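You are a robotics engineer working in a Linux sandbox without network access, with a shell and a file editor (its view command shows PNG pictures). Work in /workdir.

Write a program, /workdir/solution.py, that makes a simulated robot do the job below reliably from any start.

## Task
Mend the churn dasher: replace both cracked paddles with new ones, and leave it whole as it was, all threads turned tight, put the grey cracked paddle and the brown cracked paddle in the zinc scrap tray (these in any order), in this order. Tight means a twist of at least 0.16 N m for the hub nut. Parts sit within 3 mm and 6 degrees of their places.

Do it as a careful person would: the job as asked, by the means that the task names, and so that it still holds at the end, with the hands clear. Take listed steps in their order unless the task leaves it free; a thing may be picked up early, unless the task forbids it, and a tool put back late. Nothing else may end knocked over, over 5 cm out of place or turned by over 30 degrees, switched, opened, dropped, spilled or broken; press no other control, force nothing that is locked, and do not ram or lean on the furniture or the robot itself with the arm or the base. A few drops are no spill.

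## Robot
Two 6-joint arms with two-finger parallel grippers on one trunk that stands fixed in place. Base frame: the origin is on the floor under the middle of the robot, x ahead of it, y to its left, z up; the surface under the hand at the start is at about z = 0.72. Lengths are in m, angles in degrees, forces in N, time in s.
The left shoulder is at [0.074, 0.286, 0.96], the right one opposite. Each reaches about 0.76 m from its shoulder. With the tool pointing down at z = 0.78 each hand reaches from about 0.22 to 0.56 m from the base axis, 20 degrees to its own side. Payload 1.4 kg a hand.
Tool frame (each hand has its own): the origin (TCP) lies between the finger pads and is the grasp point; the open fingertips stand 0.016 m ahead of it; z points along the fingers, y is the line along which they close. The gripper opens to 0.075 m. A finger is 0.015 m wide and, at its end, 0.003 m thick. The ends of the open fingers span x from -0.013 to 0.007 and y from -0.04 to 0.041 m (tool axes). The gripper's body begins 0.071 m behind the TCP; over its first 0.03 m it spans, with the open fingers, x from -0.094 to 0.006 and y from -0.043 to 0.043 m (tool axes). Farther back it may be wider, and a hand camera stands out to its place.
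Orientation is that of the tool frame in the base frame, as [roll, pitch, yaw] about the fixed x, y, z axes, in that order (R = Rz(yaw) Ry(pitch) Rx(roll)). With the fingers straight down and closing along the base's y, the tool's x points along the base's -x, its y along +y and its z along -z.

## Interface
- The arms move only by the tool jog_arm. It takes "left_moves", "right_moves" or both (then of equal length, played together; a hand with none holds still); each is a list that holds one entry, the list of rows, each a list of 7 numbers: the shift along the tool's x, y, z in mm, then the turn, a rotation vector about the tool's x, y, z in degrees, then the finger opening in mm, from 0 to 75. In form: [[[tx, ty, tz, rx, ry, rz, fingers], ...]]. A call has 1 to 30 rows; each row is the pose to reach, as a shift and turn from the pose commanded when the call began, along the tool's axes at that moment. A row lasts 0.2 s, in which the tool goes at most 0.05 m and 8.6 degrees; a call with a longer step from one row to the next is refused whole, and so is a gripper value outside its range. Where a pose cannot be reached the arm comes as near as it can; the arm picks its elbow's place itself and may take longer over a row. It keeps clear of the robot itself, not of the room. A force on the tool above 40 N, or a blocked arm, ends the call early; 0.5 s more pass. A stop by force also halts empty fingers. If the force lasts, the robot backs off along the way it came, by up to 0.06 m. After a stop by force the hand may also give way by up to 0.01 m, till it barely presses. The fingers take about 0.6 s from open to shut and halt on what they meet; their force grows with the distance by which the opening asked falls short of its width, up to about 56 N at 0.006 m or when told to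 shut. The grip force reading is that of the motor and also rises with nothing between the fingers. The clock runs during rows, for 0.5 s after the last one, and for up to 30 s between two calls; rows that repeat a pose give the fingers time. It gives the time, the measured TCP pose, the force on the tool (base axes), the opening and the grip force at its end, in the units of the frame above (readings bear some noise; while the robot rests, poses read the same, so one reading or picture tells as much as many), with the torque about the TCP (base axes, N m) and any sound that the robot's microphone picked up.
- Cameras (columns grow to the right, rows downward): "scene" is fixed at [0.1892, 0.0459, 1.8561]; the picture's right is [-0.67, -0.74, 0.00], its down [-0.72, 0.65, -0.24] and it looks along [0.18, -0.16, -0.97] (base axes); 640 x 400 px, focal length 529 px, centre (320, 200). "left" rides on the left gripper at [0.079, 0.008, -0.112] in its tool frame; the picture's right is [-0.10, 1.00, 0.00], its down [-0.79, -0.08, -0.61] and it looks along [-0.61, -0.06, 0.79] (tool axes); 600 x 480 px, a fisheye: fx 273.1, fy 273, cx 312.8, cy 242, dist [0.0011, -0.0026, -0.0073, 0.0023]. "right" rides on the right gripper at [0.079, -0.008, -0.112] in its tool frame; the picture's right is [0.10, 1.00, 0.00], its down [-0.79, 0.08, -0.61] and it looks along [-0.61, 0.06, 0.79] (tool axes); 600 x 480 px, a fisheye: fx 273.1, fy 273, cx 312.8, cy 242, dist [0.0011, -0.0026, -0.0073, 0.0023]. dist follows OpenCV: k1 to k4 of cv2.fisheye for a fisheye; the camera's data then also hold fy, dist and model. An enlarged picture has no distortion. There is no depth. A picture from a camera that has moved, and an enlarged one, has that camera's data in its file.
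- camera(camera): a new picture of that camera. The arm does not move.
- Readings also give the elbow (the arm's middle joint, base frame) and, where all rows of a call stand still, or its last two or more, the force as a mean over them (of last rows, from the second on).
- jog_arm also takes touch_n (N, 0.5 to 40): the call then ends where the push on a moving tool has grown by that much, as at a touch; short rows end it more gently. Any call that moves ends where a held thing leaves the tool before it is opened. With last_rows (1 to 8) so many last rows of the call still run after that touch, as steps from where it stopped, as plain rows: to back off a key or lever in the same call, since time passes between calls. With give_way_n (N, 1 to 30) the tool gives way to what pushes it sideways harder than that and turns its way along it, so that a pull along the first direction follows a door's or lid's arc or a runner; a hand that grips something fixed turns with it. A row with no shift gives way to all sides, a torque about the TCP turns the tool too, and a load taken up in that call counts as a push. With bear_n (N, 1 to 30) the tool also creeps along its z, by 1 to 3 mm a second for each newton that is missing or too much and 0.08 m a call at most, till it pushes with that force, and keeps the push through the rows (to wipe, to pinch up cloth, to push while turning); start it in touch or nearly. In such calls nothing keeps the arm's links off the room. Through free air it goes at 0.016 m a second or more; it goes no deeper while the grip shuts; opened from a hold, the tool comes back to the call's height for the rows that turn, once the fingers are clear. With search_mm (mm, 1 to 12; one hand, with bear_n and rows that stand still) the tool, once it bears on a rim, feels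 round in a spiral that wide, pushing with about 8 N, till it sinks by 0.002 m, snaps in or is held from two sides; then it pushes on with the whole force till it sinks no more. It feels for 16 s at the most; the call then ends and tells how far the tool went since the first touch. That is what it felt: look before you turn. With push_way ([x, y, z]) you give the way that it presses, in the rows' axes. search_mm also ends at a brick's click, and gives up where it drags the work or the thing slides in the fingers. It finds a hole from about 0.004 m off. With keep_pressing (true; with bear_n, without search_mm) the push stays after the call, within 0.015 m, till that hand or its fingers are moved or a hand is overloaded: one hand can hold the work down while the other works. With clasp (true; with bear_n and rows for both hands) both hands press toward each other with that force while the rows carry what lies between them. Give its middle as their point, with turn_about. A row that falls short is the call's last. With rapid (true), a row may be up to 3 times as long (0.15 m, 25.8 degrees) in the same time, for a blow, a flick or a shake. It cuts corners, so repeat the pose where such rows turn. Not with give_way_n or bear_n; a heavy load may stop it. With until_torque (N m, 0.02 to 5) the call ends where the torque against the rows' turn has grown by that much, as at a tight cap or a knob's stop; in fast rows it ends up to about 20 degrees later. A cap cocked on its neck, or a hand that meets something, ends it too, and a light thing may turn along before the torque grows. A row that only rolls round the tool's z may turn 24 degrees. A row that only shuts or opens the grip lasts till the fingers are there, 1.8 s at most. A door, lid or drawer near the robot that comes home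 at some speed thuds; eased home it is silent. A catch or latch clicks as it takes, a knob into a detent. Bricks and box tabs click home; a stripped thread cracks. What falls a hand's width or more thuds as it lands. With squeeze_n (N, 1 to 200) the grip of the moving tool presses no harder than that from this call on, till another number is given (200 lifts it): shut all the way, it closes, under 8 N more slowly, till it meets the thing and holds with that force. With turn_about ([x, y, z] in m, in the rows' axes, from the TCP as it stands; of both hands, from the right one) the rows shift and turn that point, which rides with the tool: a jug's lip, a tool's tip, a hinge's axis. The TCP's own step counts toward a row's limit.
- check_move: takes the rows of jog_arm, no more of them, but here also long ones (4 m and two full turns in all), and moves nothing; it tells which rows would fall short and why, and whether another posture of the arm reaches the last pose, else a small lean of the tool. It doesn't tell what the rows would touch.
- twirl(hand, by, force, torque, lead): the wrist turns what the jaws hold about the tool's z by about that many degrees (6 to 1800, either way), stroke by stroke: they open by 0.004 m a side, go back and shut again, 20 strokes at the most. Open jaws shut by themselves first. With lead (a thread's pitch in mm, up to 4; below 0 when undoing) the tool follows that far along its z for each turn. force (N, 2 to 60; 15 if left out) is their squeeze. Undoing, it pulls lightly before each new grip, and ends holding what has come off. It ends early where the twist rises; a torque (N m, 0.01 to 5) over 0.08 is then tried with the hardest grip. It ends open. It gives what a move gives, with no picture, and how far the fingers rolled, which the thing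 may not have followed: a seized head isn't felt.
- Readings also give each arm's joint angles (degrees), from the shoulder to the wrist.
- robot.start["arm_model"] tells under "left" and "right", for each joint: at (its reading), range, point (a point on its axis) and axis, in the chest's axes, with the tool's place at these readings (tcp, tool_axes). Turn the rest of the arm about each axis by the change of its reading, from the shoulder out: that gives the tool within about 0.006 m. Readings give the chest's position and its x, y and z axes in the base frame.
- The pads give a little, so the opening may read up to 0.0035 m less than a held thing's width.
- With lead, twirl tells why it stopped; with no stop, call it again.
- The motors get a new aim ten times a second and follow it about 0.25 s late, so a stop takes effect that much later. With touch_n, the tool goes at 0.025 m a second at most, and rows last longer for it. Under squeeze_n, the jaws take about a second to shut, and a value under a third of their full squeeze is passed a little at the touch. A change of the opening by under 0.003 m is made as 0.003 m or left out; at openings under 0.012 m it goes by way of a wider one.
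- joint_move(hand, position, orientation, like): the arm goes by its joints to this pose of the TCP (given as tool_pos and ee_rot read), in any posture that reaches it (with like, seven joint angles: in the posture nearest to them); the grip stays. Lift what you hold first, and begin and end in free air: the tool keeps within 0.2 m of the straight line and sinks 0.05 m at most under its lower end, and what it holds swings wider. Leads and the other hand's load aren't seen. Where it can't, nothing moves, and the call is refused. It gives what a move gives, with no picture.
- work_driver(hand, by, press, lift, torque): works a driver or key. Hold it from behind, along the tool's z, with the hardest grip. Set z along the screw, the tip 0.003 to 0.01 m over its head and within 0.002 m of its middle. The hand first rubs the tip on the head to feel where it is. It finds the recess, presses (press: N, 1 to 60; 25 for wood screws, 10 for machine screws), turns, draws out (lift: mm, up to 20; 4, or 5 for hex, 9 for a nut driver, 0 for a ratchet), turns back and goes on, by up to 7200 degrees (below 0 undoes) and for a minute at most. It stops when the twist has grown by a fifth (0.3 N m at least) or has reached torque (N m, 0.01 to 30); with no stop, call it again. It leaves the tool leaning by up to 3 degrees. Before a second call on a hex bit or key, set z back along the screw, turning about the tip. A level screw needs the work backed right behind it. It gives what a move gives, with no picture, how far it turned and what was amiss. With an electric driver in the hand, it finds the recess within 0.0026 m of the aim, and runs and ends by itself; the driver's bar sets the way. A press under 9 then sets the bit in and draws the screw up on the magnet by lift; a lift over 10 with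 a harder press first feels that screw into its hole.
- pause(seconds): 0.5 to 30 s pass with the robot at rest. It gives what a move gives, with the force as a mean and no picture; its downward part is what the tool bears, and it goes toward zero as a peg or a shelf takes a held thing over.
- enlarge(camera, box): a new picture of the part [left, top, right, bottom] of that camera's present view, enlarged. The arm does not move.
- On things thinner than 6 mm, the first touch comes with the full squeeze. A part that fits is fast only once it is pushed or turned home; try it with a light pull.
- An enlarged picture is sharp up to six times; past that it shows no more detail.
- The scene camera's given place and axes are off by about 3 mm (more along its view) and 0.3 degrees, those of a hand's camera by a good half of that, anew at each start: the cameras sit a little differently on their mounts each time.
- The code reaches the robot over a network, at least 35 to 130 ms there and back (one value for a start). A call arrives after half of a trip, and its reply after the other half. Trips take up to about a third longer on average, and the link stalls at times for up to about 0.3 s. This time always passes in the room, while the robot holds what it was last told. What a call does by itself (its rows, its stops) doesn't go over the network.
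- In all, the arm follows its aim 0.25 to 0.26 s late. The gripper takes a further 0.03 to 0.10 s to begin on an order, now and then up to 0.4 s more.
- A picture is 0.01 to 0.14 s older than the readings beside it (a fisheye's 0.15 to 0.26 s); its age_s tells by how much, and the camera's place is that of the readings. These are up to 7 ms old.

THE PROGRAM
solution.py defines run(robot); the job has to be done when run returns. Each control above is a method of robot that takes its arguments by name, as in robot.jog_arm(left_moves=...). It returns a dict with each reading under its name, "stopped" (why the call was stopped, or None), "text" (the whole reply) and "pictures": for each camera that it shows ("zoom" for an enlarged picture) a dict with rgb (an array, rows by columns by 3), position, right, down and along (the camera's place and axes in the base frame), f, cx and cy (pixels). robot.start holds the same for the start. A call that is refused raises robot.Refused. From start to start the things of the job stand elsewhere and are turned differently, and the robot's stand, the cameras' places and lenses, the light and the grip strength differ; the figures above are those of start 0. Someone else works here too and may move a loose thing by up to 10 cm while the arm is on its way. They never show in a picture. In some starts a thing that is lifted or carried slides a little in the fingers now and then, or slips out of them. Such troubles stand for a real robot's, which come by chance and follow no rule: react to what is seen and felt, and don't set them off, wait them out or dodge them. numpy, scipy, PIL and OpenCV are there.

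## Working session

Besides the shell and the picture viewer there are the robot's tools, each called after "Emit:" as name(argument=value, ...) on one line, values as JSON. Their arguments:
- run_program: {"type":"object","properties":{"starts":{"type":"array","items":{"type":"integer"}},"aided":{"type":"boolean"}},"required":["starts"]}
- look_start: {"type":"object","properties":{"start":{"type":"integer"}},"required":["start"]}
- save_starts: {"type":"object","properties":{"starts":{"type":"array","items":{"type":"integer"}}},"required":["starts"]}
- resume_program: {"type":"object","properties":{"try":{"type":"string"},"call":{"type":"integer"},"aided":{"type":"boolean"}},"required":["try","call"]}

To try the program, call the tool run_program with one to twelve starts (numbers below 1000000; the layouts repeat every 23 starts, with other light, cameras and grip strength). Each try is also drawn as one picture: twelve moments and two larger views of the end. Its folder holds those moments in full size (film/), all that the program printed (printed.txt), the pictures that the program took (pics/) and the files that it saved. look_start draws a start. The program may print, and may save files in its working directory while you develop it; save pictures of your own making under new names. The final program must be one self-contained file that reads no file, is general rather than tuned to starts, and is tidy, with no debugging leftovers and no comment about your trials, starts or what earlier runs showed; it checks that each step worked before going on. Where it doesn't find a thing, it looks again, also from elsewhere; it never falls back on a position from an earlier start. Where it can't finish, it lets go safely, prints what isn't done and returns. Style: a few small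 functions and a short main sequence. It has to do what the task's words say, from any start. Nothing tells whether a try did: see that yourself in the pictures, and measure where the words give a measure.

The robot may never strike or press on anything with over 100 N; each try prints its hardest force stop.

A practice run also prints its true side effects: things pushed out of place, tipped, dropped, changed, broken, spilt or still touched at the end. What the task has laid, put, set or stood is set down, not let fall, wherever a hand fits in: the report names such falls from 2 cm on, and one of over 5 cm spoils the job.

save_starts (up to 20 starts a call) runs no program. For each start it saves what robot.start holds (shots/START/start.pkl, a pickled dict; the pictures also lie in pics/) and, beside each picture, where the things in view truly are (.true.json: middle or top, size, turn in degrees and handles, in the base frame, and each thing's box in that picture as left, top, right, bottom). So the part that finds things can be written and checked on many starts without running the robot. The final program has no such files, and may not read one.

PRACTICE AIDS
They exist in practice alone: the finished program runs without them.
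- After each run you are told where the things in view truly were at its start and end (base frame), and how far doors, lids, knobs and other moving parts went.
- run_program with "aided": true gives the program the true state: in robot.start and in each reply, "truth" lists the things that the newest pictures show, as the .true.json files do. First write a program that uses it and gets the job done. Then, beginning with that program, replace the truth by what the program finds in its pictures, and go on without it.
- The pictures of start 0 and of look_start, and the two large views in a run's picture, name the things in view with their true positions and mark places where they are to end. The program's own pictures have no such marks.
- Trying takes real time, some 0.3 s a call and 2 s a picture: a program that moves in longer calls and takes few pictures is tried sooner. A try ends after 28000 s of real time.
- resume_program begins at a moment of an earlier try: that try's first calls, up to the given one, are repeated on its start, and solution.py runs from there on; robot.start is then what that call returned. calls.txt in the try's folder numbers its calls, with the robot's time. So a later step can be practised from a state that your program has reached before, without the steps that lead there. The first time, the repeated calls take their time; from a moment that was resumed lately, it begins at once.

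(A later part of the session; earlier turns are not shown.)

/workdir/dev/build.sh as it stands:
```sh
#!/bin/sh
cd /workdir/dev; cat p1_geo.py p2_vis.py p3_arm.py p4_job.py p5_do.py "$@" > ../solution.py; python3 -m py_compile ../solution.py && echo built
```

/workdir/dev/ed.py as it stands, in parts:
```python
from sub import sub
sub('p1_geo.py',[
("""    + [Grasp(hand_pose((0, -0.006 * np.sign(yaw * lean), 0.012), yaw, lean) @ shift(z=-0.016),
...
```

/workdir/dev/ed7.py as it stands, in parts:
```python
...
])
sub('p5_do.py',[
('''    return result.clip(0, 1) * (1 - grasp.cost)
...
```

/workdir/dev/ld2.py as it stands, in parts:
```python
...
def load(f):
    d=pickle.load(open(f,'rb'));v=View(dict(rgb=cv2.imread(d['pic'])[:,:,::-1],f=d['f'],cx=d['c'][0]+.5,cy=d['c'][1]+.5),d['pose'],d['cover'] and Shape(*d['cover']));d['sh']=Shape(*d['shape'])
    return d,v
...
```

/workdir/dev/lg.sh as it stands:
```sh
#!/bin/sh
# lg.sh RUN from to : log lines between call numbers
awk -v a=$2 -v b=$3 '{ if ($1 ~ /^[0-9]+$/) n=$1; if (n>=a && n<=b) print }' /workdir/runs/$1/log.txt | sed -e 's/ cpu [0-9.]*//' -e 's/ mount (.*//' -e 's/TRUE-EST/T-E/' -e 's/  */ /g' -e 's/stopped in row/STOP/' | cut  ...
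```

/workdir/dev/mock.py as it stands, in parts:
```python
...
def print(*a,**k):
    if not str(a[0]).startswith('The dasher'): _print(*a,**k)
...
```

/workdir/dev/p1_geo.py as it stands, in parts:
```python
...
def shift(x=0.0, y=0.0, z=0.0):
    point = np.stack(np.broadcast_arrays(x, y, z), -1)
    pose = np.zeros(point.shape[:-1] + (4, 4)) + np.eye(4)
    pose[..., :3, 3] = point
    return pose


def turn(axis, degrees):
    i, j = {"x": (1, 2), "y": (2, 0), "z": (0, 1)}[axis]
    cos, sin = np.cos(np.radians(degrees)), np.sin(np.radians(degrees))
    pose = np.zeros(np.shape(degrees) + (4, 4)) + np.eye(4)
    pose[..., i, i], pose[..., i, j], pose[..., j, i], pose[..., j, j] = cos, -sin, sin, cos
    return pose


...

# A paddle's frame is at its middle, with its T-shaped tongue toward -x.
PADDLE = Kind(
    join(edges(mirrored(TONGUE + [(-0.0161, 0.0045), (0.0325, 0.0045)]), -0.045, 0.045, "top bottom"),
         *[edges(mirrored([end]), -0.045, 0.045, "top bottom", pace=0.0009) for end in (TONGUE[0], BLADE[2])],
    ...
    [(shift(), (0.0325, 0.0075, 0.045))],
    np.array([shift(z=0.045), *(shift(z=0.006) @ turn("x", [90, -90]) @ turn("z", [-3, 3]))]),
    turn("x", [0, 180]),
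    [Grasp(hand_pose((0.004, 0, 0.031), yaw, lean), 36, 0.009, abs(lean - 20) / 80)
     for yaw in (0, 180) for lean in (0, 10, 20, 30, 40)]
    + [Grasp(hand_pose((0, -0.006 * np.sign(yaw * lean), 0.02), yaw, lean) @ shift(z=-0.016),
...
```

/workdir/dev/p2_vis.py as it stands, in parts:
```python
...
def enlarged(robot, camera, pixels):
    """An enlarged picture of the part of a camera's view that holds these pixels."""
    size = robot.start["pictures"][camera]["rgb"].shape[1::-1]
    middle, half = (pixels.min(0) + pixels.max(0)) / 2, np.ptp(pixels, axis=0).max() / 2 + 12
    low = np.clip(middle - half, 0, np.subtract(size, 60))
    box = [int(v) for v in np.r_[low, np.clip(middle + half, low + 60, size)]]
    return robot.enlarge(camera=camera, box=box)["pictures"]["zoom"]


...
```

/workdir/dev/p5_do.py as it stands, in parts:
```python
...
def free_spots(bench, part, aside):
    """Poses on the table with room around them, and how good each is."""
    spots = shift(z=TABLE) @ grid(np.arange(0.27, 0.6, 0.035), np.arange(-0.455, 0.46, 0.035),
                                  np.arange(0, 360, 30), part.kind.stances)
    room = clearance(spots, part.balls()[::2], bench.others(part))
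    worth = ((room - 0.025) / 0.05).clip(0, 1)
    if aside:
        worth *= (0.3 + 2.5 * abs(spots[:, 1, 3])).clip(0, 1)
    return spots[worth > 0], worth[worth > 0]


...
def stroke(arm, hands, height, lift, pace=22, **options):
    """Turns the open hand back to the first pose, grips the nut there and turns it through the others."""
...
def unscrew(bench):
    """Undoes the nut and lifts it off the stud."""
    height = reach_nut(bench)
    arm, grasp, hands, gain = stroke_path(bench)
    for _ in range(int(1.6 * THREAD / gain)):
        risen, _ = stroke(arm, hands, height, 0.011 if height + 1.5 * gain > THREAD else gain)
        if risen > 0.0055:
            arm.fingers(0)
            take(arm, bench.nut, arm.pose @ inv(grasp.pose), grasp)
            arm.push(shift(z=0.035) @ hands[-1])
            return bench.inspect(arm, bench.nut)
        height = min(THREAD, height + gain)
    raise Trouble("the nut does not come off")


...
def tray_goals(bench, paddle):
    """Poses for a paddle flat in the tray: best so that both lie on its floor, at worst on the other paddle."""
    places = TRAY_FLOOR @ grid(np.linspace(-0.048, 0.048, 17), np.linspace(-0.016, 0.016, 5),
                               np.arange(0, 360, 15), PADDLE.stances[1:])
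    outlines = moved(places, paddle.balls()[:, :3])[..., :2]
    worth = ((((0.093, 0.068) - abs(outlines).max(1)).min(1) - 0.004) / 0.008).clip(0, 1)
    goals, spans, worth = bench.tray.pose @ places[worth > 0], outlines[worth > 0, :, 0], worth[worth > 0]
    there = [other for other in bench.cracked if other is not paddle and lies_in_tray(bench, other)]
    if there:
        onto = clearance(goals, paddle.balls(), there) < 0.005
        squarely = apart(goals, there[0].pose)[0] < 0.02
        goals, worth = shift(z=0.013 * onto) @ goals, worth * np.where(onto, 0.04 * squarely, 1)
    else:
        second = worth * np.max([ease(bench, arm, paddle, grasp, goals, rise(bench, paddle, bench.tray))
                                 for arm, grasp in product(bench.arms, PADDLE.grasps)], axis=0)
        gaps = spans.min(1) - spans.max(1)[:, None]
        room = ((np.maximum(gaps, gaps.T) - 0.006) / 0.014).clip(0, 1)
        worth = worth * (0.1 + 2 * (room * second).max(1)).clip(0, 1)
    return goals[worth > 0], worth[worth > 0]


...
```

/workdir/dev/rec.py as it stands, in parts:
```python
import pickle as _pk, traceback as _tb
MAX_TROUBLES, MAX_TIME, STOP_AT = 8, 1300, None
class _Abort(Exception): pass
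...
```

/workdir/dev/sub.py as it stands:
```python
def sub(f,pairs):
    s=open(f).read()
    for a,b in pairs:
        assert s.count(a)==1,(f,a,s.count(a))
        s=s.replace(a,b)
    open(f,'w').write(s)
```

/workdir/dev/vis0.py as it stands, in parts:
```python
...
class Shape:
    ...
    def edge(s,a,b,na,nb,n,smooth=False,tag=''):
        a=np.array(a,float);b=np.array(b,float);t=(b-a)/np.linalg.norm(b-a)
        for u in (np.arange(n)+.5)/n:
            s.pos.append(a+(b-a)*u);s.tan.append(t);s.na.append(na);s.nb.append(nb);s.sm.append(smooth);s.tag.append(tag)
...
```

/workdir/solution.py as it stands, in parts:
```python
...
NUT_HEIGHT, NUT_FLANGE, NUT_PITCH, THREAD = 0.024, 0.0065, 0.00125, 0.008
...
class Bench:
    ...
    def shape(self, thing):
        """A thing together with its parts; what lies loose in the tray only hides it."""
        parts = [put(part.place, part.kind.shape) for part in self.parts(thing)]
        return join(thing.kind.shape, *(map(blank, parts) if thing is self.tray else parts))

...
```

```bash
cd /workdir/dev; cat embed.py | head -40; cat mock.py; ls ../runs | tr '\n' ' '; ls ../runs/020_start51/ ../runs/020_start51/ov | head -60
```

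```text
import sys,base64,pickle,zlib
d=pickle.load(open(sys.argv[1],'rb'))
for a in d['arms'].values(): a['lens']={k:(v if k!='rgb' else v.shape) for k,v in a['lens'].items()}
open('/workdir/dev/ck.py','w').write('''
import base64,zlib
CK=_pk.loads(zlib.decompress(base64.b64decode(%r)))
def restore(robot):
    state=dict(robot.start);arms=[]
    for s in ('left','right'):
        a=Arm.__new__(Arm);a.__dict__.update(CK['arms'][s]);a.robot,a.state=robot,state
        a.lens['rgb']=np.zeros(a.lens['rgb'],np.uint8);a.sights=[Sight(*x) for x in a.sights];arms.append(a)
    state.update(robot.pause(seconds=.5))
    for a in arms: a.aim=a.read()
    return state,*arms
'''%base64.b64encode(zlib.compress(pickle.dumps(d))))
# kinematic dry run: truth in place of vision, to test planning on all layouts
for _f in ('p1_geo','p2_vis','p3_arm','p4_job','p5_do'):
    exec(compile(open('/workdir/dev/%s.py'%_f).read().replace('points[..., 0] - 0.13','points[..., 0] - (0.13 if __import__("sys")._getframe(2).f_code.co_name!="jog_arm" else -1)'),_f+'.py','exec'))
import pickle,json,glob,sys,time,types
np.set_printoptions(precision=3,suppress=True,linewidth=170)
def fmt(T):
    e=Rotation.from_matrix(T[:3,:3]).as_euler('xyz',degrees=True); return '[%.0f %.0f %.0f|%.0f %.0f %.0f]'%(*T[:3,3]*1e3,*e)
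V='-v' in sys.argv
class Robot:
    class Refused(Exception): pass
    def __init__(s,st):
        s.start=pickle.load(open(f'/workdir/shots/{st}/start.pkl','rb'));s.s={k:v for k,v in s.start.items() if k!='pictures'};s.t=0;s.calls=0;s.pics=0;s.minclear=1;s.minmargin=99;s.turns=THREAD;s.h=0
        T=[t for f in glob.glob(f'/workdir/shots/{st}/pics/*.true.json') for t in json.load(open(f))['things']];s.truth={}
        for t in T:
            n={'hub nut':'dasher'}.get(t['name'],t['name'])
            if n in('dasher','scrap tray','paddle rest'): s.truth[n]=shift(*t.get('centre',t.get('top'))[:2],TABLE)@turn('z',t['yaw']+(90 if n=='paddle rest' else 0))
        if 'paddle rest' not in s.truth:
            P={tuple(t['centre']):t['yaw'] for t in T if t['name']=='paddle' and t['centre'][1]>0};s.truth['paddle rest']=shift(*np.mean(list(P),0)[:2],TABLE)@turn('z',list(P.values())[0])
    def set(s,h,T):
        s.s[h+'_tool_pos']=T[:3,3].tolist();s.s[h+'_ee_rot']=Rotation.from_matrix(T[:3,:3]).as_euler('xyz',degrees=True).tolist()
    def joint_move(s,hand,position,orientation,like):
        s.s[hand+'_tool_pos']=position;s.s[hand+'_ee_rot']=orientation;s.t+=3;return dict(s.s,stopped=None)
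    def pause(s,seconds): s.t+=.6;return dict(s.s,stopped=None)
    def jog_arm(s,rapid=False,until_torque=None,touch_n=None,**k):
        h='left' if 'left_moves' in k else 'right';rows=k[h+'_moves'][0];a=[a for a in B.arms if a.side==h][0];assert 0<len(rows)<=30
        C=a.given_shoulder@tool_pose(a.command);P=np.array([C]+[C@to_pose(np.array(r[:6])*np.repeat([1e-3,np.pi/180],3)) for r in rows]);d,g=apart(P[:-1],P[1:]);f=3 if rapid else 1
        assert d.max()<=.05*f and g.max()<=8.6*f,(d,g)
        J=a.inverse(P);Ef=a.shoulder@turn('z',J[:,0])@shift(.02)@turn('y',J[:,1])@shift(z=UPPER_ARM)@turn('y',J[:,2])
        s.link=min(getattr(s,'link',1),clearance(Ef,np.array([(0,0,z,.04) for z in (.1,.15,.2,.2522)]),B.others(a)).min())
        if V:
            G=clearance(Ef,np.array([(0,0,z,.04) for z in (.1,.15,.2,.2522)]),B.others(a));k=G.argmin()
            if G[k]<.03: print('  LINK',(G*1e3).round(),fmt(Ef[k]@shift(z=.2522)),fmt(P[k]),J[k].round(),sys._getframe(6).f_code.co_name)
        s.minmargin=min(s.minmargin,a.margin(P).min())
        if rapid and sys._getframe(4).f_code.co_name=='swing':
            c=(lambda p,b,o:clearance(p,b,o,True))(P,B.balls(a,rows[-1][6] or 1000*s.s[h+'_opening']),B.others(a)).min()
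            if V and c<.008:
                bl=B.balls(a,rows[-1][6] or 1000*s.s[h+'_opening']);G=(lambda p,b,o:clearance(p,b,o,True))(P,bl,B.others(a));k=G.argmin();ob=min(B.others(a),key=lambda o:(lambda p,b,o:clearance(p,b,o,True))(P[k],bl,[o]));kb=np.argmin([(lambda p,b,o:clearance(p,b,o,True))(P[k],b[None],[ob]) for b in bl])
                print('  CLOSE',(G*1e3).round(),ob.name,(bl[kb]*1e3).round(),fmt(P[k]),'from',J[0].round(),fmt(P[0]),'to',J[-1].round(),fmt(P[-1]))
            if c<s.minclear: s.minclear=c;s.where=sys._getframe(6).f_code.co_name
        op=rows[-1][6];stop=None;E=a.given_shoulder@tool_pose(a.command*0+J[-1]-(J[-1]-J[-2]).clip(-.01,.01)*0-LEAD[0]);s.s[h+'_ft_torque']=[0,0,.5 if op==0 and s.h==0 else .1]
        if op==27:
            op=30.5;dy=(a.inverse(P[-1])-a.inverse(P[0]))[5]
            s.h-=dy/360*NUT_PITCH
            if s.h<THREAD: E=shift(z=P[0][2,3]-E[2,3])@E
            if s.h<0: s.h=0;stop='torque'
            s.h=min(s.h,THREAD)
        elif op==0:
            fr=sys._getframe(1);op=1000*s.s[h+'_opening']
            while fr and 'grasp' not in fr.f_locals: fr=fr.f_back
            if fr and not a.holds: op=1000*fr.f_locals['grasp'].width
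            if fr and fr.f_code.co_name=='tighten': s.s[h+'_ft_torque']=[0,0,.5]
        s.s[h+'_opening']=op/1000;s.set(h,E);s.t+=.2*len(rows)+.62;s.calls+=1
        return dict(s.s,stopped=stop)
LEAD=[np.zeros(6)];_play=Arm.play
def follow(self,joints,opening=None,**o):
    return self.play(joints,opening,**o)
Arm.follow=follow;Arm.learn=lambda *a:None
def find(self,thing):
    if thing.name in R.truth: thing.attach(None,R.truth[thing.name])
    else: raise Exception('lost '+thing.name)
def look(self,arm,thing,*a):
    R.pics+=1;R.t+=1;thing.anchor=1;return True
def inspect(*a): R.pics+=1
Bench.find,Bench.look,Bench.inspect=find,look,inspect
def gauge(bench,arm,part,seat):
    R.pics+=1;h=R.h if part.kind is NUT else 0;part.base,part.place=bench.hub,shift(z=h)@seat;return h
Bench.gauge=gauge
def pick_out_cracked(bench):
    study(bench,bench.hub);bench.cracked=sorted(sorted(bench.fitted,key=lambda p:p.pose[0,3])[:2],key=lambda p:p.pose[1,3]);bench.slots=np.array([p.place for p in bench.cracked])
    for p in bench.cracked: p.name='cracked'
    return True
STEPS[1]=('find',pick_out_cracked)
_init=Bench.__init__
def init(s,r):
    global B;_init(s,r);B=s
Bench.__init__=init
_adv,_choose,_T=advance,choose,Trouble.__init__
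def choose(bench,part,leg,base):
    g=_choose(bench,part,leg,base);v=ease(bench,leg.arm,part,leg.grasp._replace(pose=inv(part.place)),g[None],rise(bench,part,base))[0]
    R.legs+='%s%s%d%s '%(part.name[:2],leg.arm.side[0].upper(),min(9,v*10),'^' if base is bench.tray and g[2,3]>.735 else '')
    if V: print('   ',part.name,leg.arm.side,'w',leg.grasp.width,'lean %.0f'%np.degrees(np.arcsin((g@inv(part.place))[2,0])),fmt(g),leg.last,'ease %.2f'%v,leg.arm.inverse(g@inv(part.place)).round(0),'in tray',fmt(inv(bench.tray.pose)@g) if base is bench.tray else '',fmt(bench.tray.pose) if base is bench.tray else '')
    return g
def tinit(s,*a): _T(s,*a);R.legs+='!(%s) '%a
Trouble.__init__=tinit
_print=print
def print(*a,**k):
    if not str(a[0]).startswith('The dasher'): _print(*a,**k)
if __name__=='__main__':
  for st in [int(a) for a in sys.argv[1:] if a.isdigit()] or range(23):
    R=Robot(st);R.legs='';t0=time.time()
    try: run(R);ok=''
    except Trouble as e: ok='FAIL'
    print(st,ok,'t %.0f calls %d pics %d cpu %.1f clear %.0f(%s) link %.0f margin %.0f'%(R.t,R.calls,R.pics,time.time()-t0,R.minclear*1e3,R.where,R.link*1e3,R.minmargin),R.legs[:260],flush=True)
003_start13 003_start18 004_start3 005_start3 006_start3 007_start3 008_start1 008_start11 008_start13 008_start19 008_start21 008_start6 009_start11 009_start3 010_start3 011_start11 011_start3 012_start11 012_start19 012_start3 012_start6 013_start0 013_start11 013_start13 013_start14 013_start16 013_start17 013_start2 013_start20 013_start22 013_start3 013_start5 013_start7 014_start10 014_start11 014_start12 014_start14 014_start15 014_start16 014_start22 014_start3 014_start4 014_start7 014_start8 014_start9 015_start40 015_start41 015_start42 015_start43 015_start44 015_start46 015_start47 015_start48 015_start51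 015_start52 015_start54 015_start59 018_start100 018_start101 018_start102 018_start103 018_start105 018_start107 018_start111 018_start120 018_start122 018_start129 018_start135 018_start51 019_start107 020_start102 020_start107 020_start200 020_start201 020_start202 020_start203 020_start204 020_start205 020_start206 020_start207 020_start208 020_start51 ../runs/020_start51/:
calls.txt
film
film.png
log.txt
ov
pics
printed.txt
rec.pkl
solution.py

../runs/020_start51/ov:
003_find_dasher.jpg
003_find_dasher.pkl
004_find_dasher.jpg
004_find_dasher.pkl
005_find_scrap_tray.jpg
005_find_scrap_tray.pkl
006_find_scrap_tray.jpg
006_find_scrap_tray.pkl
007_find_paddle_rest.jpg
007_find_paddle_rest.pkl
008_find_paddle_rest.jpg
008_find_paddle_rest.pkl
011_look_paddle_rest.jpg
011_look_paddle_rest.pkl
014_look_paddle_rest.jpg
014_look_paddle_rest.pkl
017_look_paddle_rest.jpg
017_look_paddle_rest.pkl
021_look_dasher.jpg
021_look_dasher.pkl
024_look_dasher.jpg
024_look_dasher.pkl
027_look_dasher.jpg
027_look_dasher.pkl
030_look_dasher.jpg
030_look_dasher.pkl
031_gauge_hub_nut.jpg
031_gauge_hub_nut.pkl
072_inspect_hub_nut.jpg
072_inspect_hub_nut.pkl
075_inspect_hub_nut.jpg
075_inspect_hub_nut.pkl
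083_look_hub_nut.jpg
083_look_hub_nut.pkl
086_look_dasher.jpg
086_look_dasher.pkl
087_look_grey_paddle.jpg
087_look_grey_paddle.pkl
094_inspect_grey_paddle.jpg
094_inspect_grey_paddle.pkl
```

```bash
cd /workdir/dev; export OMP_NUM_THREADS=1; (timeout 560 sh -c 'python3 rp.py 020_start200; python3 rp.py 020_start204' > /dev/null &  timeout 560 sh -c 'python3 rp.py 020_start208; python3 rp.py 020_start203' >/dev/null; wait); cd ../runs; for d in 0*_start*; do [ -f $d/log.txt ] || continue; if grep -q 'slipped out' $d/log.txt; then echo "== $d"; grep -A40 'slipped out' $d/log.txt | grep -E 'held thing|FIND' | sed -e 's/  */ /g' -e 's/ #.*cpu/ cpu/' -e 's/err ([^)]*)//' | cut -c1-170; fi; done
```

```text
== 013_start0
60 151.5 r travel<set_down<take_off_nut 17 [326.4 -279.3 809.0|-172.8 13.5 -88.3]  q [126.] F [-1. 0. 1.] Mz 0.01 op 0.0 stopped in row 16 (right hand): the held thing le
 FIND hub nut cpu 0.5 [382.8 -275.8 720.0|0.0 0.0 -99.1]
== 013_start11
127 254.4 r travel<set_down<take_out 16 [514.0 -418.9 843.2|179.1 32.4 149.4]  q [82.] F [1. 0. 2.] Mz -0.02 op 0.0 stopped in row 16 (right hand): the held thing left th
 FIND brown paddle cpu 7.8 [695.2 -264.8 726.0|-90.0 3.0 -162.3]
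== 013_start13
85 173.8 r travel<set_down<take_off_nut 13 [519.0 -318.5 797.9|-177.9 13.3 -119.8]  q [65.] F [1. 0. 1.] Mz -0.05 op 0.0 stopped in row 12 (right hand): the held thing le
 FIND hub nut cpu 0.9 [537.7 -316.2 720.0|0.0 0.0 -125.9]
== 015_start48
140 272.8 l withdraw<travel<overlook<outlooks< 20 [339.4 -2.5 842.8|179.6 19.8 119.7]  q [86.] F [-2. 0. -0.] Mz 0.03 op 0.0 stopped in row 1 (left hand): the held thing 
 FIND new paddle raised cpu 0.0 [337.8 -2.4 814.8|-0.1 -0.2 -60.2]
 FIND new paddle cpu 5.7 [367.4 -44.7 765.0|0.0 0.0 -59.5]
== 018_start129
 FIND brown paddle cpu 4.0 [501.4 -296.3 726.0|-90.0 3.0 142.7]
== 020_start200
74 159.8 r set_down<take_off_nut 3 [269.2 -280.1 758.7|179.9 8.0 -90.2]  q [132.] F [ 0. -0. 0.] Mz -0.04 op 0.0 stopped in row 1 (right hand): the held thing left the to
 FIND hub nut cpu 0.6 [266.3 -282.4 720.0|0.0 0.0 -97.3]
== 020_start204
102 202.9 r travel<set_down<take_off_nut 12 [514.5 -316.6 799.4|-179.9 13.1 -120.0]  q [63.] F [ 1. -0. 1.] Mz -0.04 op 0.0 stopped in row 12 (right hand): the held thing
 FIND hub nut cpu 0.4 [528.9 -316.0 720.0|0.0 0.0 -127.5]
== 020_start208
194 328.2 l move<set_down<fit_new 4 [416.4 33.3 827.3|-179.7 21.7 120.9]  q [81.] F [ 0. -0. 1.] Mz 0.04 op 0.0 stopped in row 4 (left hand): the held thing left the tool
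 FIND new paddle cpu 3.7 [460.9 42.1 726.0|-90.0 3.0 -60.5]
265 433.7 r travel<mate<screw_on_nut 10 [377.5 -325.5 917.2|-180.0 17.2 98.1]  q [93.] F [-0. 2. 0.] Mz -0.05 op 0.0 stopped in row 6 (right hand): the held thing left th
 FIND hub nut cpu 0.4 [325.9 -325.2 720.0|0.0 0.0 100.7]
== 020_start51
95 191.4 r travel<set_down<take_out 10 [488.3 -379.2 911.3|177.5 37.6 152.8]  q [96.] F [0. 0. 2.] Mz 0.13 op 0.0 stopped in row 8 (right hand): the held thing left the t
```

```bash
cd /workdir/dev; python3 - <<'E'
from sub import sub
sub('p1_geo.py',[("""    np.array([shift(z=0.045), *(shift(z=0.006) @ turn("x", [90, -90]) @ turn("z", [-3, 3]))]),
""","""    np.array([shift(z=0.045), *(shift(z=0.006) @ turn("x", [90, -90]) @ turn("z", [-3, 3])),
              *(shift(z=0.032) @ turn("y", [90, -90]))]),
"""),
("""for lean in (0, 10, 20, 30, 40)]""","""for lean in (-45, 0, 10, 20, 30, 40)]"""),
("""# A paddle's frame is at its middle, with its T-shaped tongue toward -x.
""","""# A paddle's frame is at its middle, with its T-shaped tongue toward -x.
# It stands on an end, lies on a face or, after a fall, may rest on a long edge.
""")])
sub('p5_do.py',[("np.arange(0, 360, 30), part.kind.stances)","np.arange(0, 360, 30), part.kind.stances[:3])"),
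("PADDLE.stances[1:])","PADDLE.stances[1:3])")])
E
export OMP_NUM_THREADS=1; timeout 300 python3 rp.py 020_start51 -dev; sh lg.sh 020_start51 94 130 260
```

```text
95 191.4 r travel<set_down<take_out 10 [488.3 -379.2 911.3|177.5 37.6 152.8] err (11.6 3.7 65.7|-1.8 -7.6 4.2) q [96.] F [0. 0. 2.] Mz 0.13 op 0.0 STOP 8 (right hand): the held thing left the tool; the commanded pose is now the measured one 
96 194.0 r withdraw<travel<overlook<outlooks< 10 [238.5 -501.3 980.4|-180.0 0.2 149.7] err (-1.5 -1.3 0.4|-0.1 -0.2 -0.3) q [83.] F [-0. -0. -2.] Mz -0.05 op 0.0 
99 198.8 r travel<overlook<outlooks<find 10 [498.2 -381.9 922.9|179.9 15.3 -177.2] err (2.4 -0.1 2.9|0.1 -0.3 -0.1) q [57.] F [ 0. -1. 0.] Mz -0.02 op 74.5 
105 209.8 r withdraw<outlooks<find 10 [238.1 -502.1 981.6|-179.7 0.2 150.3] err (-1.9 -2.1 1.6|-0.3 -0.0 0.3) q [83.] F [ 3. -2. 1.] Mz -0.04 op 74.5 
110 225.5 r travel<overlook<outlooks<find 10 [497.6 -380.8 920.1|-179.7 15.1 -127.0] err (1.8 1.0 0.1|-0.1 -0.3 0.0) q [53.] F [-4. 0. -2.] Mz -0.04 op 74.5 
116 235.7 r travel<overlook<outlooks<find 9 [494.2 -382.0 917.9|-179.6 14.8 132.8] err (-1.6 -0.2 -2.1|-0.1 0.4 -0.2) q [57.] F [ 2. -0. -1.] Mz 0.03 op 74.5 
 FIND grey paddle #101 [0.47 0.46 0.22] n133 d(-80.9 -58.8 0.2|132.7 121.5 -1.2) #102 [0.12 0.11 0.1 ] n131 d(63.3 70.9 1.3|-117.3 -135.0 3.2) #103 [0.15 0.14 0.12] n131 d(64.0 71.5 1.3|-131.7 122.5 0.6) #104 [0.16 0.15] n144 d(0.5 2.7 -1.6|179.5 13.2 0.7) #10
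===== take_out 1 at call 121
122 243.3 r travel<pick<take_out 8 [520.8 -402.6 919.7|179.6 15.4 -179.1] err (57.1 -215.9 22.6|5.7 13.8 45.2) q [46.] F [-7. 2. -1.] Mz -0.06 op 74.5 
 LOOK dasher #124 [0.61 0.6 0.57] n710 d(-1.0 -3.7 -1.8|-0.1 0.5 -0.5) off [ 0. 1.2 0.1 0.2 -1.8 -4.8]
!!! the brown paddle is not where it was
 LOOK brown paddle #125 [0.] n130 d(0.0 0.0 0.0|0.0 0.0 0.0) raised 
125 244.4 r withdraw<travel<overlook<outlooks< 11 [520.2 -401.1 922.4|179.5 15.6 -179.0] err (280.2 98.9 -57.6|-3.5 -15.4 30.9) q [46.] F [-4. 1. -1.] Mz -0.06 op 74.5 
 FIND brown paddle raised [472.6 -197.6 809.4|0.0 -0.3 135.4]
end at 125 of 772 (jog_arm)sol:1318: UserWarning: Gimbal lock detected. Setting third angle to zero since it is not possible to uniquely determine all angles.
```

```bash
cd /workdir/runs/020_start51; grep 'FIND grey' log.txt | sed 's/ d([^)]*)//g'; ls ov | grep find_grey | grep jpg | tr '\n' ' '; cd ov; python3 - <<'E'
import cv2,numpy as np,glob
fs=[f for f in sorted(glob.glob('*find_grey*.jpg')) if int(f[:3]) in (101,102,112,113,118,119,120,121)]
ims=[cv2.resize(cv2.imread(f),(480,400)) for f in fs]
while len(ims)%4: ims.append(ims[0]*0)
cv2.imwrite('/workdir/v/a.png',np.vstack([np.hstack(ims[i:i+4]) for i in range(0,len(ims),4)]))
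E
```

```text
  FIND grey paddle  #101 [0.47 0.46 0.22] n133 #102 [0.12 0.11 0.1 ] n131 #103 [0.15 0.14 0.12] n131 #104 [0.16 0.15] n144 #106 [0.63 0.45 0.44] n62 #107 [0.] n62 #108 [0.] n70 #109 [0.] n74 #112 [0.28 0.26 0.2 ] n140 #113 [0.12 0.11 0.1 ] n137 #114 [0.14 0.12 0.11] n131 #115 [0.11 0.1  0.09] n124 #118 [0.5  0.45 0.44] n48 #119 [0.] n48 #120 [0.] n48 #121 [0.55 0.38 0.27] n96   cpu 36.6 [614.1 -367.9 752.0|-9.9 -90.0 0.0]
101_find_grey_paddle.jpg 102_find_grey_paddle.jpg 103_find_grey_paddle.jpg 104_find_grey_paddle.jpg 106_find_grey_paddle.jpg 107_find_grey_paddle.jpg 108_find_grey_paddle.jpg 109_find_grey_paddle.jpg 112_find_grey_paddle.jpg 113_find_grey_paddle.jpg 114_find_grey_paddle.jpg 115_find_grey_paddle.jpg 118_find_grey_paddle.jpg 119_find_grey_paddle.jpg 120_find_grey_paddle.jpg 121_find_grey_paddle.jpg 
```

View /workdir/v/a.png

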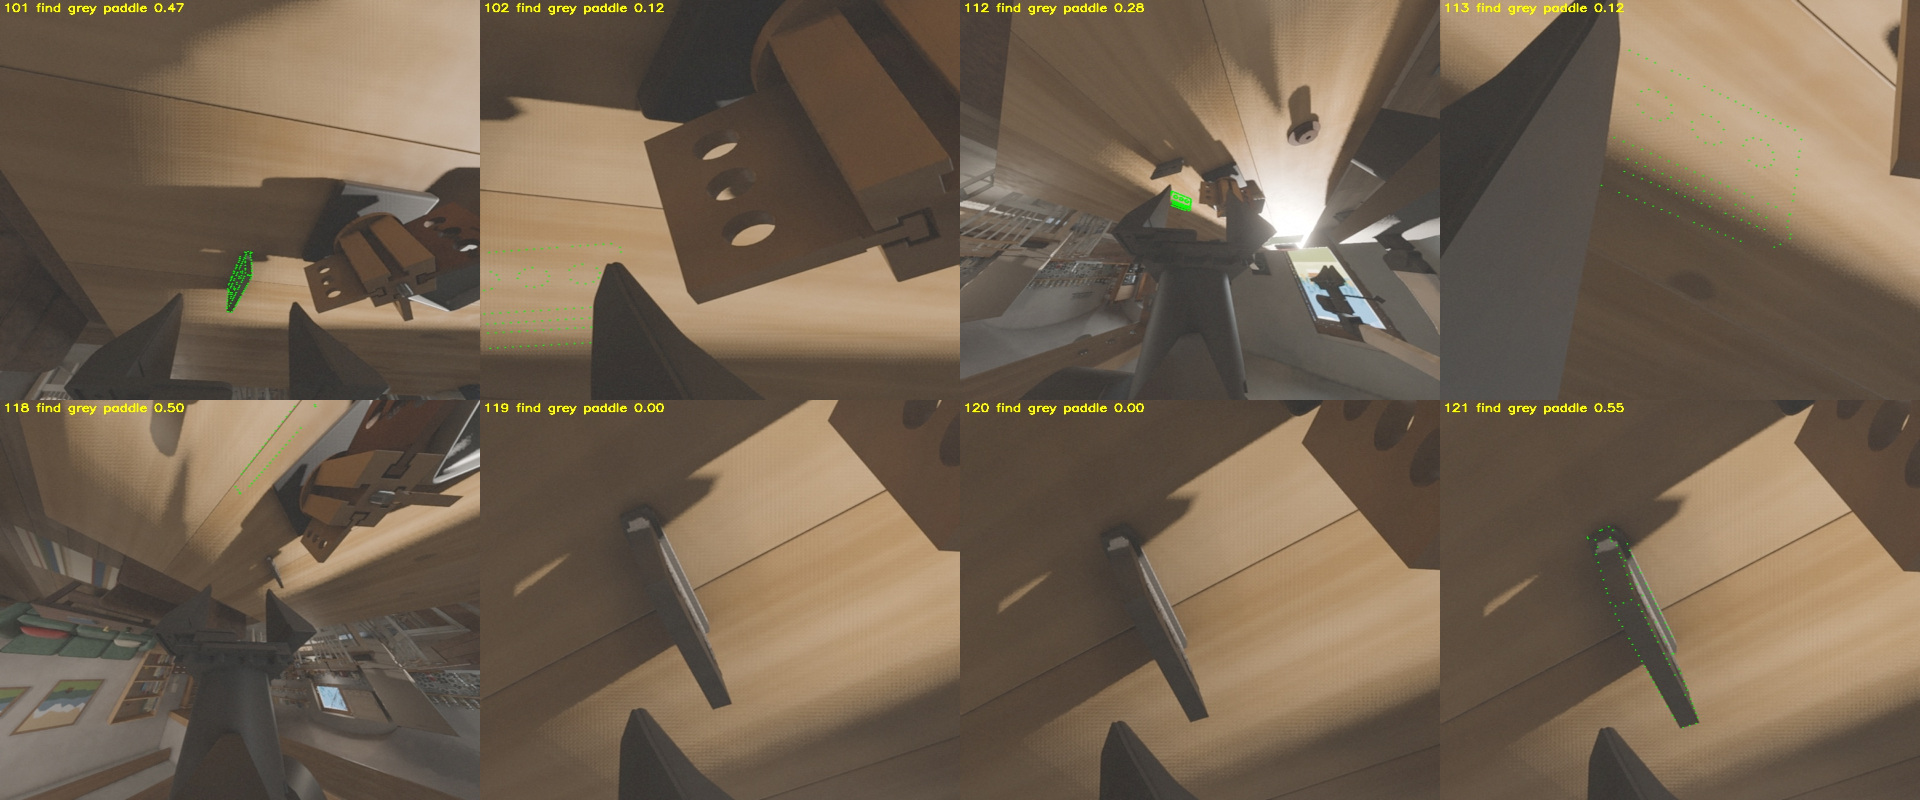

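```bash
cd /workdir/dev; python3 - <<'E'
import pickle,numpy as np
for run in ['020_start51','020_start208']:
    L=pickle.load(open(f'../runs/{run}/rec.pkl','rb'))
    out=[]
    for i,(n,k,r) in enumerate(L[:190] if '51' in run else L):
        if n=='enlarge' and k['camera']!='scene':
            p=r['pictures']['zoom'];b=k['box']
            if max(b[2]-b[0],b[3]-b[1])>300: print(run,i,b,p['rgb'],round(p['f']),round(p['cx']),round(p['cy']))
E
```

```text
020_start51 21 [177, 0, 483, 286] (600, 600, 3) 313 251 519
020_start51 24 [143, 0, 472, 299] (600, 600, 3) 283 315 490
020_start51 27 [142, 0, 462, 295] (600, 600, 3) 295 330 501
020_start51 101 [145, 0, 482, 293] (600, 600, 3) 273 298 486
020_start51 112 [129, 0, 510, 324] (600, 600, 3) 140 300 300
020_start51 118 [116, 0, 520, 338] (600, 600, 3) 140 300 300
020_start51 124 [146, 0, 481, 291] (600, 600, 3) 276 298 488
020_start51 130 [153, 0, 485, 287] (600, 600, 3) 279 282 496
020_start51 134 [122, 0, 501, 323] (600, 600, 3) 140 300 300
020_start51 140 [113, 0, 512, 334] (600, 600, 3) 140 300 300
020_start51 146 [130, 0, 513, 294] (600, 600, 3) 140 300 300
020_start51 152 [132, 0, 493, 312] (600, 600, 3) 244 301 463
020_start51 159 [144, 0, 479, 292] (600, 600, 3) 276 304 488
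020_start51 165 [132, 0, 475, 301] (600, 600, 3) 265 326 484
020_start51 171 [130, 0, 489, 310] (600, 600, 3) 180 387 387
020_start51 177 [120, 0, 495, 321] (600, 600, 3) 140 300 300
020_start51 186 [133, 0, 495, 312] (600, 600, 3) 178 218 382
020_start208 24 [153, 0, 489, 304] (600, 600, 3) 274 277 485
020_start208 27 [148, 0, 480, 302] (600, 600, 3) 280 296 483
020_start208 200 [126, 0, 496, 317] (600, 600, 3) 140 300 300
020_start208 271 [152, 0, 473, 278] (600, 600, 3) 295 301 504
020_start208 288 [181, 0, 484, 282] (600, 600, 3) 316 244 524
020_start208 396 [86, 0, 478, 357] (600, 600, 3) 187 401 401
020_start208 419 [158, 0, 540, 350] (600, 600, 3) 193 186 414
```

```bash
cd /workdir/dev; python3 - <<'E'
import pickle,glob
print(sorted(round(pickle.load(open(f,'rb'))['pictures']['scene']['f']) for f in glob.glob('../shots/*/start.pkl')))
from sub import sub
sub('p2_vis.py',[('''    size = robot.start["pictures"][camera]["rgb"].shape[1::-1]
''','''    lens = robot.start["pictures"][camera]
    size, centre = lens["rgb"].shape[1::-1], (lens["cx"], lens["cy"])
'''),
('''    box = [int(v) for v in np.r_[low, np.clip(middle + half, low + 60, size)]]
    return robot.enlarge(camera=camera, box=box)["pictures"]["zoom"]
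''','''    corners = np.array([low, np.clip(middle + half, low + 60, size)]) - centre
    corners *= min(1, lens["f"] / norm(abs(corners).max(0)))  # a fisheye's rim would make the picture coarse
    return robot.enlarge(camera=camera, box=[int(v) for v in (centre + corners).flat])["pictures"]["zoom"]
''')])
sub('p5_do.py',[('''        risen, _ = stroke(arm, hands, height, 0.011 if height + 1.5 * gain > THREAD else gain)
''','''        may_be_free = height + gain > THREAD - 0.0025 - 0.001 * len(bench.setbacks)
        risen, _ = stroke(arm, hands, height, 0.011 if may_be_free else gain)
''')])
E
sed 's/MAX_TROUBLES, MAX_TIME, STOP_AT = 8, 1300, None/MAX_TROUBLES, MAX_TIME, STOP_AT = 3, 215, None/' rec.py > /tmp/rec_s.py; ./build.sh /tmp/rec_s.py; sed -i 's/THREAD - 0.0025 - 0.001/THREAD - 0.004 - 0.001/' ../solution.py; grep -n may_be_free ../solution.py
```

```text
[337, 338, 344, 368, 371, 382, 386, 392, 392, 416, 418, 421, 422, 428, 433, 433, 434, 435, 436, 436, 437, 437, 443, 444, 445, 451, 453, 457, 459, 460, 462, 463, 468, 468, 469, 470, 470, 470, 470, 471, 475, 475, 478, 479, 481, 482, 483, 485, 488, 489, 495, 496, 500, 500, 504, 516, 517, 522, 524, 524, 527, 529, 532, 532, 541, 550, 550, 550, 550, 550, 550, 550, 550, 550, 550, 550, 550, 550, 550, 550]
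built
1171:        may_be_free = height + gain > THREAD - 0.004 - 0.001 * len(bench.setbacks)
1172:        risen, _ = stroke(arm, hands, height, 0.011 if may_be_free else gain)
```

Emit:
run_program(starts=[206,48,103])

```text
start 206: the program ran to its end; ended at 216 s after 105 calls; force stops 0; side effects: dasher cracked is still touched; picture: runs/021_start206/film.png
truly, at the start (base frame, m): paddle middle [0.532, 0.409, 0.777], turned 19.0 degrees; paddle middle [0.537, -0.162, 0.809], turned -45.0 degrees; paddle middle [0.537, -0.098, 0.809], turned 45.0 degrees; paddle middle [0.552, 0.352, 0.777], turned 19.0 degrees; hub nut middle [0.505, -0.13, 0.866], turned -90.0 degrees; cracked paddle middle [0.473, -0.162, 0.809], turned -135.0 degrees; cracked paddle middle [0.473, -0.098, 0.809], turned 135.0 degrees; scrap tray top [0.47, 0.082, 0.724], turned 14.0 degrees; zinc scrap tray middle [0.47, 0.082, 0.735], turned 14.0 degrees; dasher hub middle [0.505, -0.13, 0.795], turned -90.0 degrees; paddle rest middle [0.542, 0.38, 0.737], turned -71.0 degrees
truly, at the end (base frame, m): paddle middle [0.532, 0.409, 0.777], turned 19.0 degrees; paddle middle [0.537, -0.162, 0.809], turned -45.0 degrees; paddle middle [0.537, -0.098, 0.809], turned 45.0 degrees; paddle middle [0.552, 0.352, 0.777], turned 19.0 degrees; hub nut middle [0.513, -0.318, 0.732], turned 32.0 degrees; cracked paddle middle [0.275, 0.104, 0.778], turned -30.0 degrees; cracked paddle middle [0.473, -0.098, 0.809], turned 135.0 degrees; scrap tray top [0.47, 0.082, 0.724], turned 14.0 degrees; zinc scrap tray middle [0.47, 0.082, 0.735], turned 14.0 degrees; dasher hub middle [0.505, -0.13, 0.795], turned -90.0 degrees; paddle rest middle [0.542, 0.38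, 0.737], turned -71.0 degrees
aborted
calls 106 t 216.2

start 48: the program ran to its end; ended at 216 s after 108 calls; force stops 0; side effects: dasher cracked is still touched; picture: runs/021_start48/film.png
truly, at the start (base frame, m): paddle middle [0.487, 0.169, 0.777], turned 13.0 degrees; paddle middle [0.537, -0.362, 0.809], turned -45.0 degrees; paddle middle [0.537, -0.298, 0.809], turned 45.0 degrees; paddle middle [0.5, 0.111, 0.777], turned 13.0 degrees; hub nut middle [0.505, -0.33, 0.866], turned -90.0 degrees; cracked paddle middle [0.473, -0.362, 0.809], turned -135.0 degrees; cracked paddle middle [0.473, -0.298, 0.809], turned 135.0 degrees; scrap tray top [0.486, -0.121, 0.724], turned -113.0 degrees; dasher hub middle [0.505, -0.33, 0.795], turned -90.0 degrees; zinc scrap tray middle [0.486, -0.121, 0.735], turned -113.0 degrees; paddle rest middle [0.493, 0.14, 0.737], turned -77.0 degrees
truly, at the end (base frame, m): paddle middle [0.487, 0.169, 0.777], turned 13.0 degrees; paddle middle [0.537, -0.362, 0.809], turned -45.0 degrees; paddle middle [0.537, -0.298, 0.809], turned 45.0 degrees; paddle middle [0.5, 0.111, 0.777], turned 13.0 degrees; hub nut middle [0.304, -0.283, 0.732], turned 88.0 degrees; cracked paddle middle [0.34, -0.419, 0.765], turned 149.0 degrees; cracked paddle middle [0.471, -0.298, 0.918], turned 135.0 degrees; scrap tray top [0.486, -0.121, 0.724], turned -113.0 degrees; dasher hub middle [0.505, -0.33, 0.795], turned -90.0 degrees; zinc scrap tray middle [0.486, -0.121, 0.735], turned -113.0 degrees; green t-shirt middle [0.461, 0.775, 0.722], its own corners (two of the hem, then the upper outer ends) [[0.23, 0.942, 0.722], [0.23, 0.609, 0.722], [0.576, 0.523, 0.723], [0.576, 1.027, 0.723]],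 the middle of its top edge [0.664, 0.775, 0.722], 100% lying open
aborted
calls 109 t 216.0

start 103: the program ran to its end; ended at 218 s after 102 calls; force stops 0; side effects: dasher cracked is still touched; picture: runs/021_start103/film.png
truly, at the start (base frame, m): paddle middle [0.52, 0.263, 0.777], turned 31.0 degrees; paddle middle [0.587, -0.312, 0.809], turned -45.0 degrees; paddle middle [0.587, -0.248, 0.809], turned 45.0 degrees; paddle middle [0.552, 0.212, 0.777], turned 31.0 degrees; hub nut middle [0.555, -0.28, 0.866], turned -90.0 degrees; cracked paddle middle [0.523, -0.312, 0.809], turned -135.0 degrees; cracked paddle middle [0.523, -0.248, 0.809], turned 135.0 degrees; scrap tray top [0.463, -0.068, 0.724], turned 152.0 degrees; paddle rest middle [0.536, 0.237, 0.737], turned -59.0 degrees
truly, at the end (base frame, m): paddle middle [0.52, 0.263, 0.777], turned 31.0 degrees; paddle middle [0.587, -0.312, 0.809], turned -45.0 degrees; paddle middle [0.587, -0.248, 0.809], turned 45.0 degrees; paddle middle [0.552, 0.212, 0.777], turned 31.0 degrees; hub nut middle [0.374, -0.281, 0.732], turned -83.0 degrees; cracked paddle middle [0.404, -0.455, 0.812], turned 179.0 degrees; cracked paddle middle [0.523, -0.248, 0.809], turned 135.0 degrees; scrap tray top [0.463, -0.068, 0.724], turned 152.0 degrees; dasher hub middle [0.555, -0.28, 0.795], turned -90.0 degrees; zinc scrap tray middle [0.463, -0.068, 0.735], turned 152.0 degrees
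aborted
calls 103 t 218.4
```

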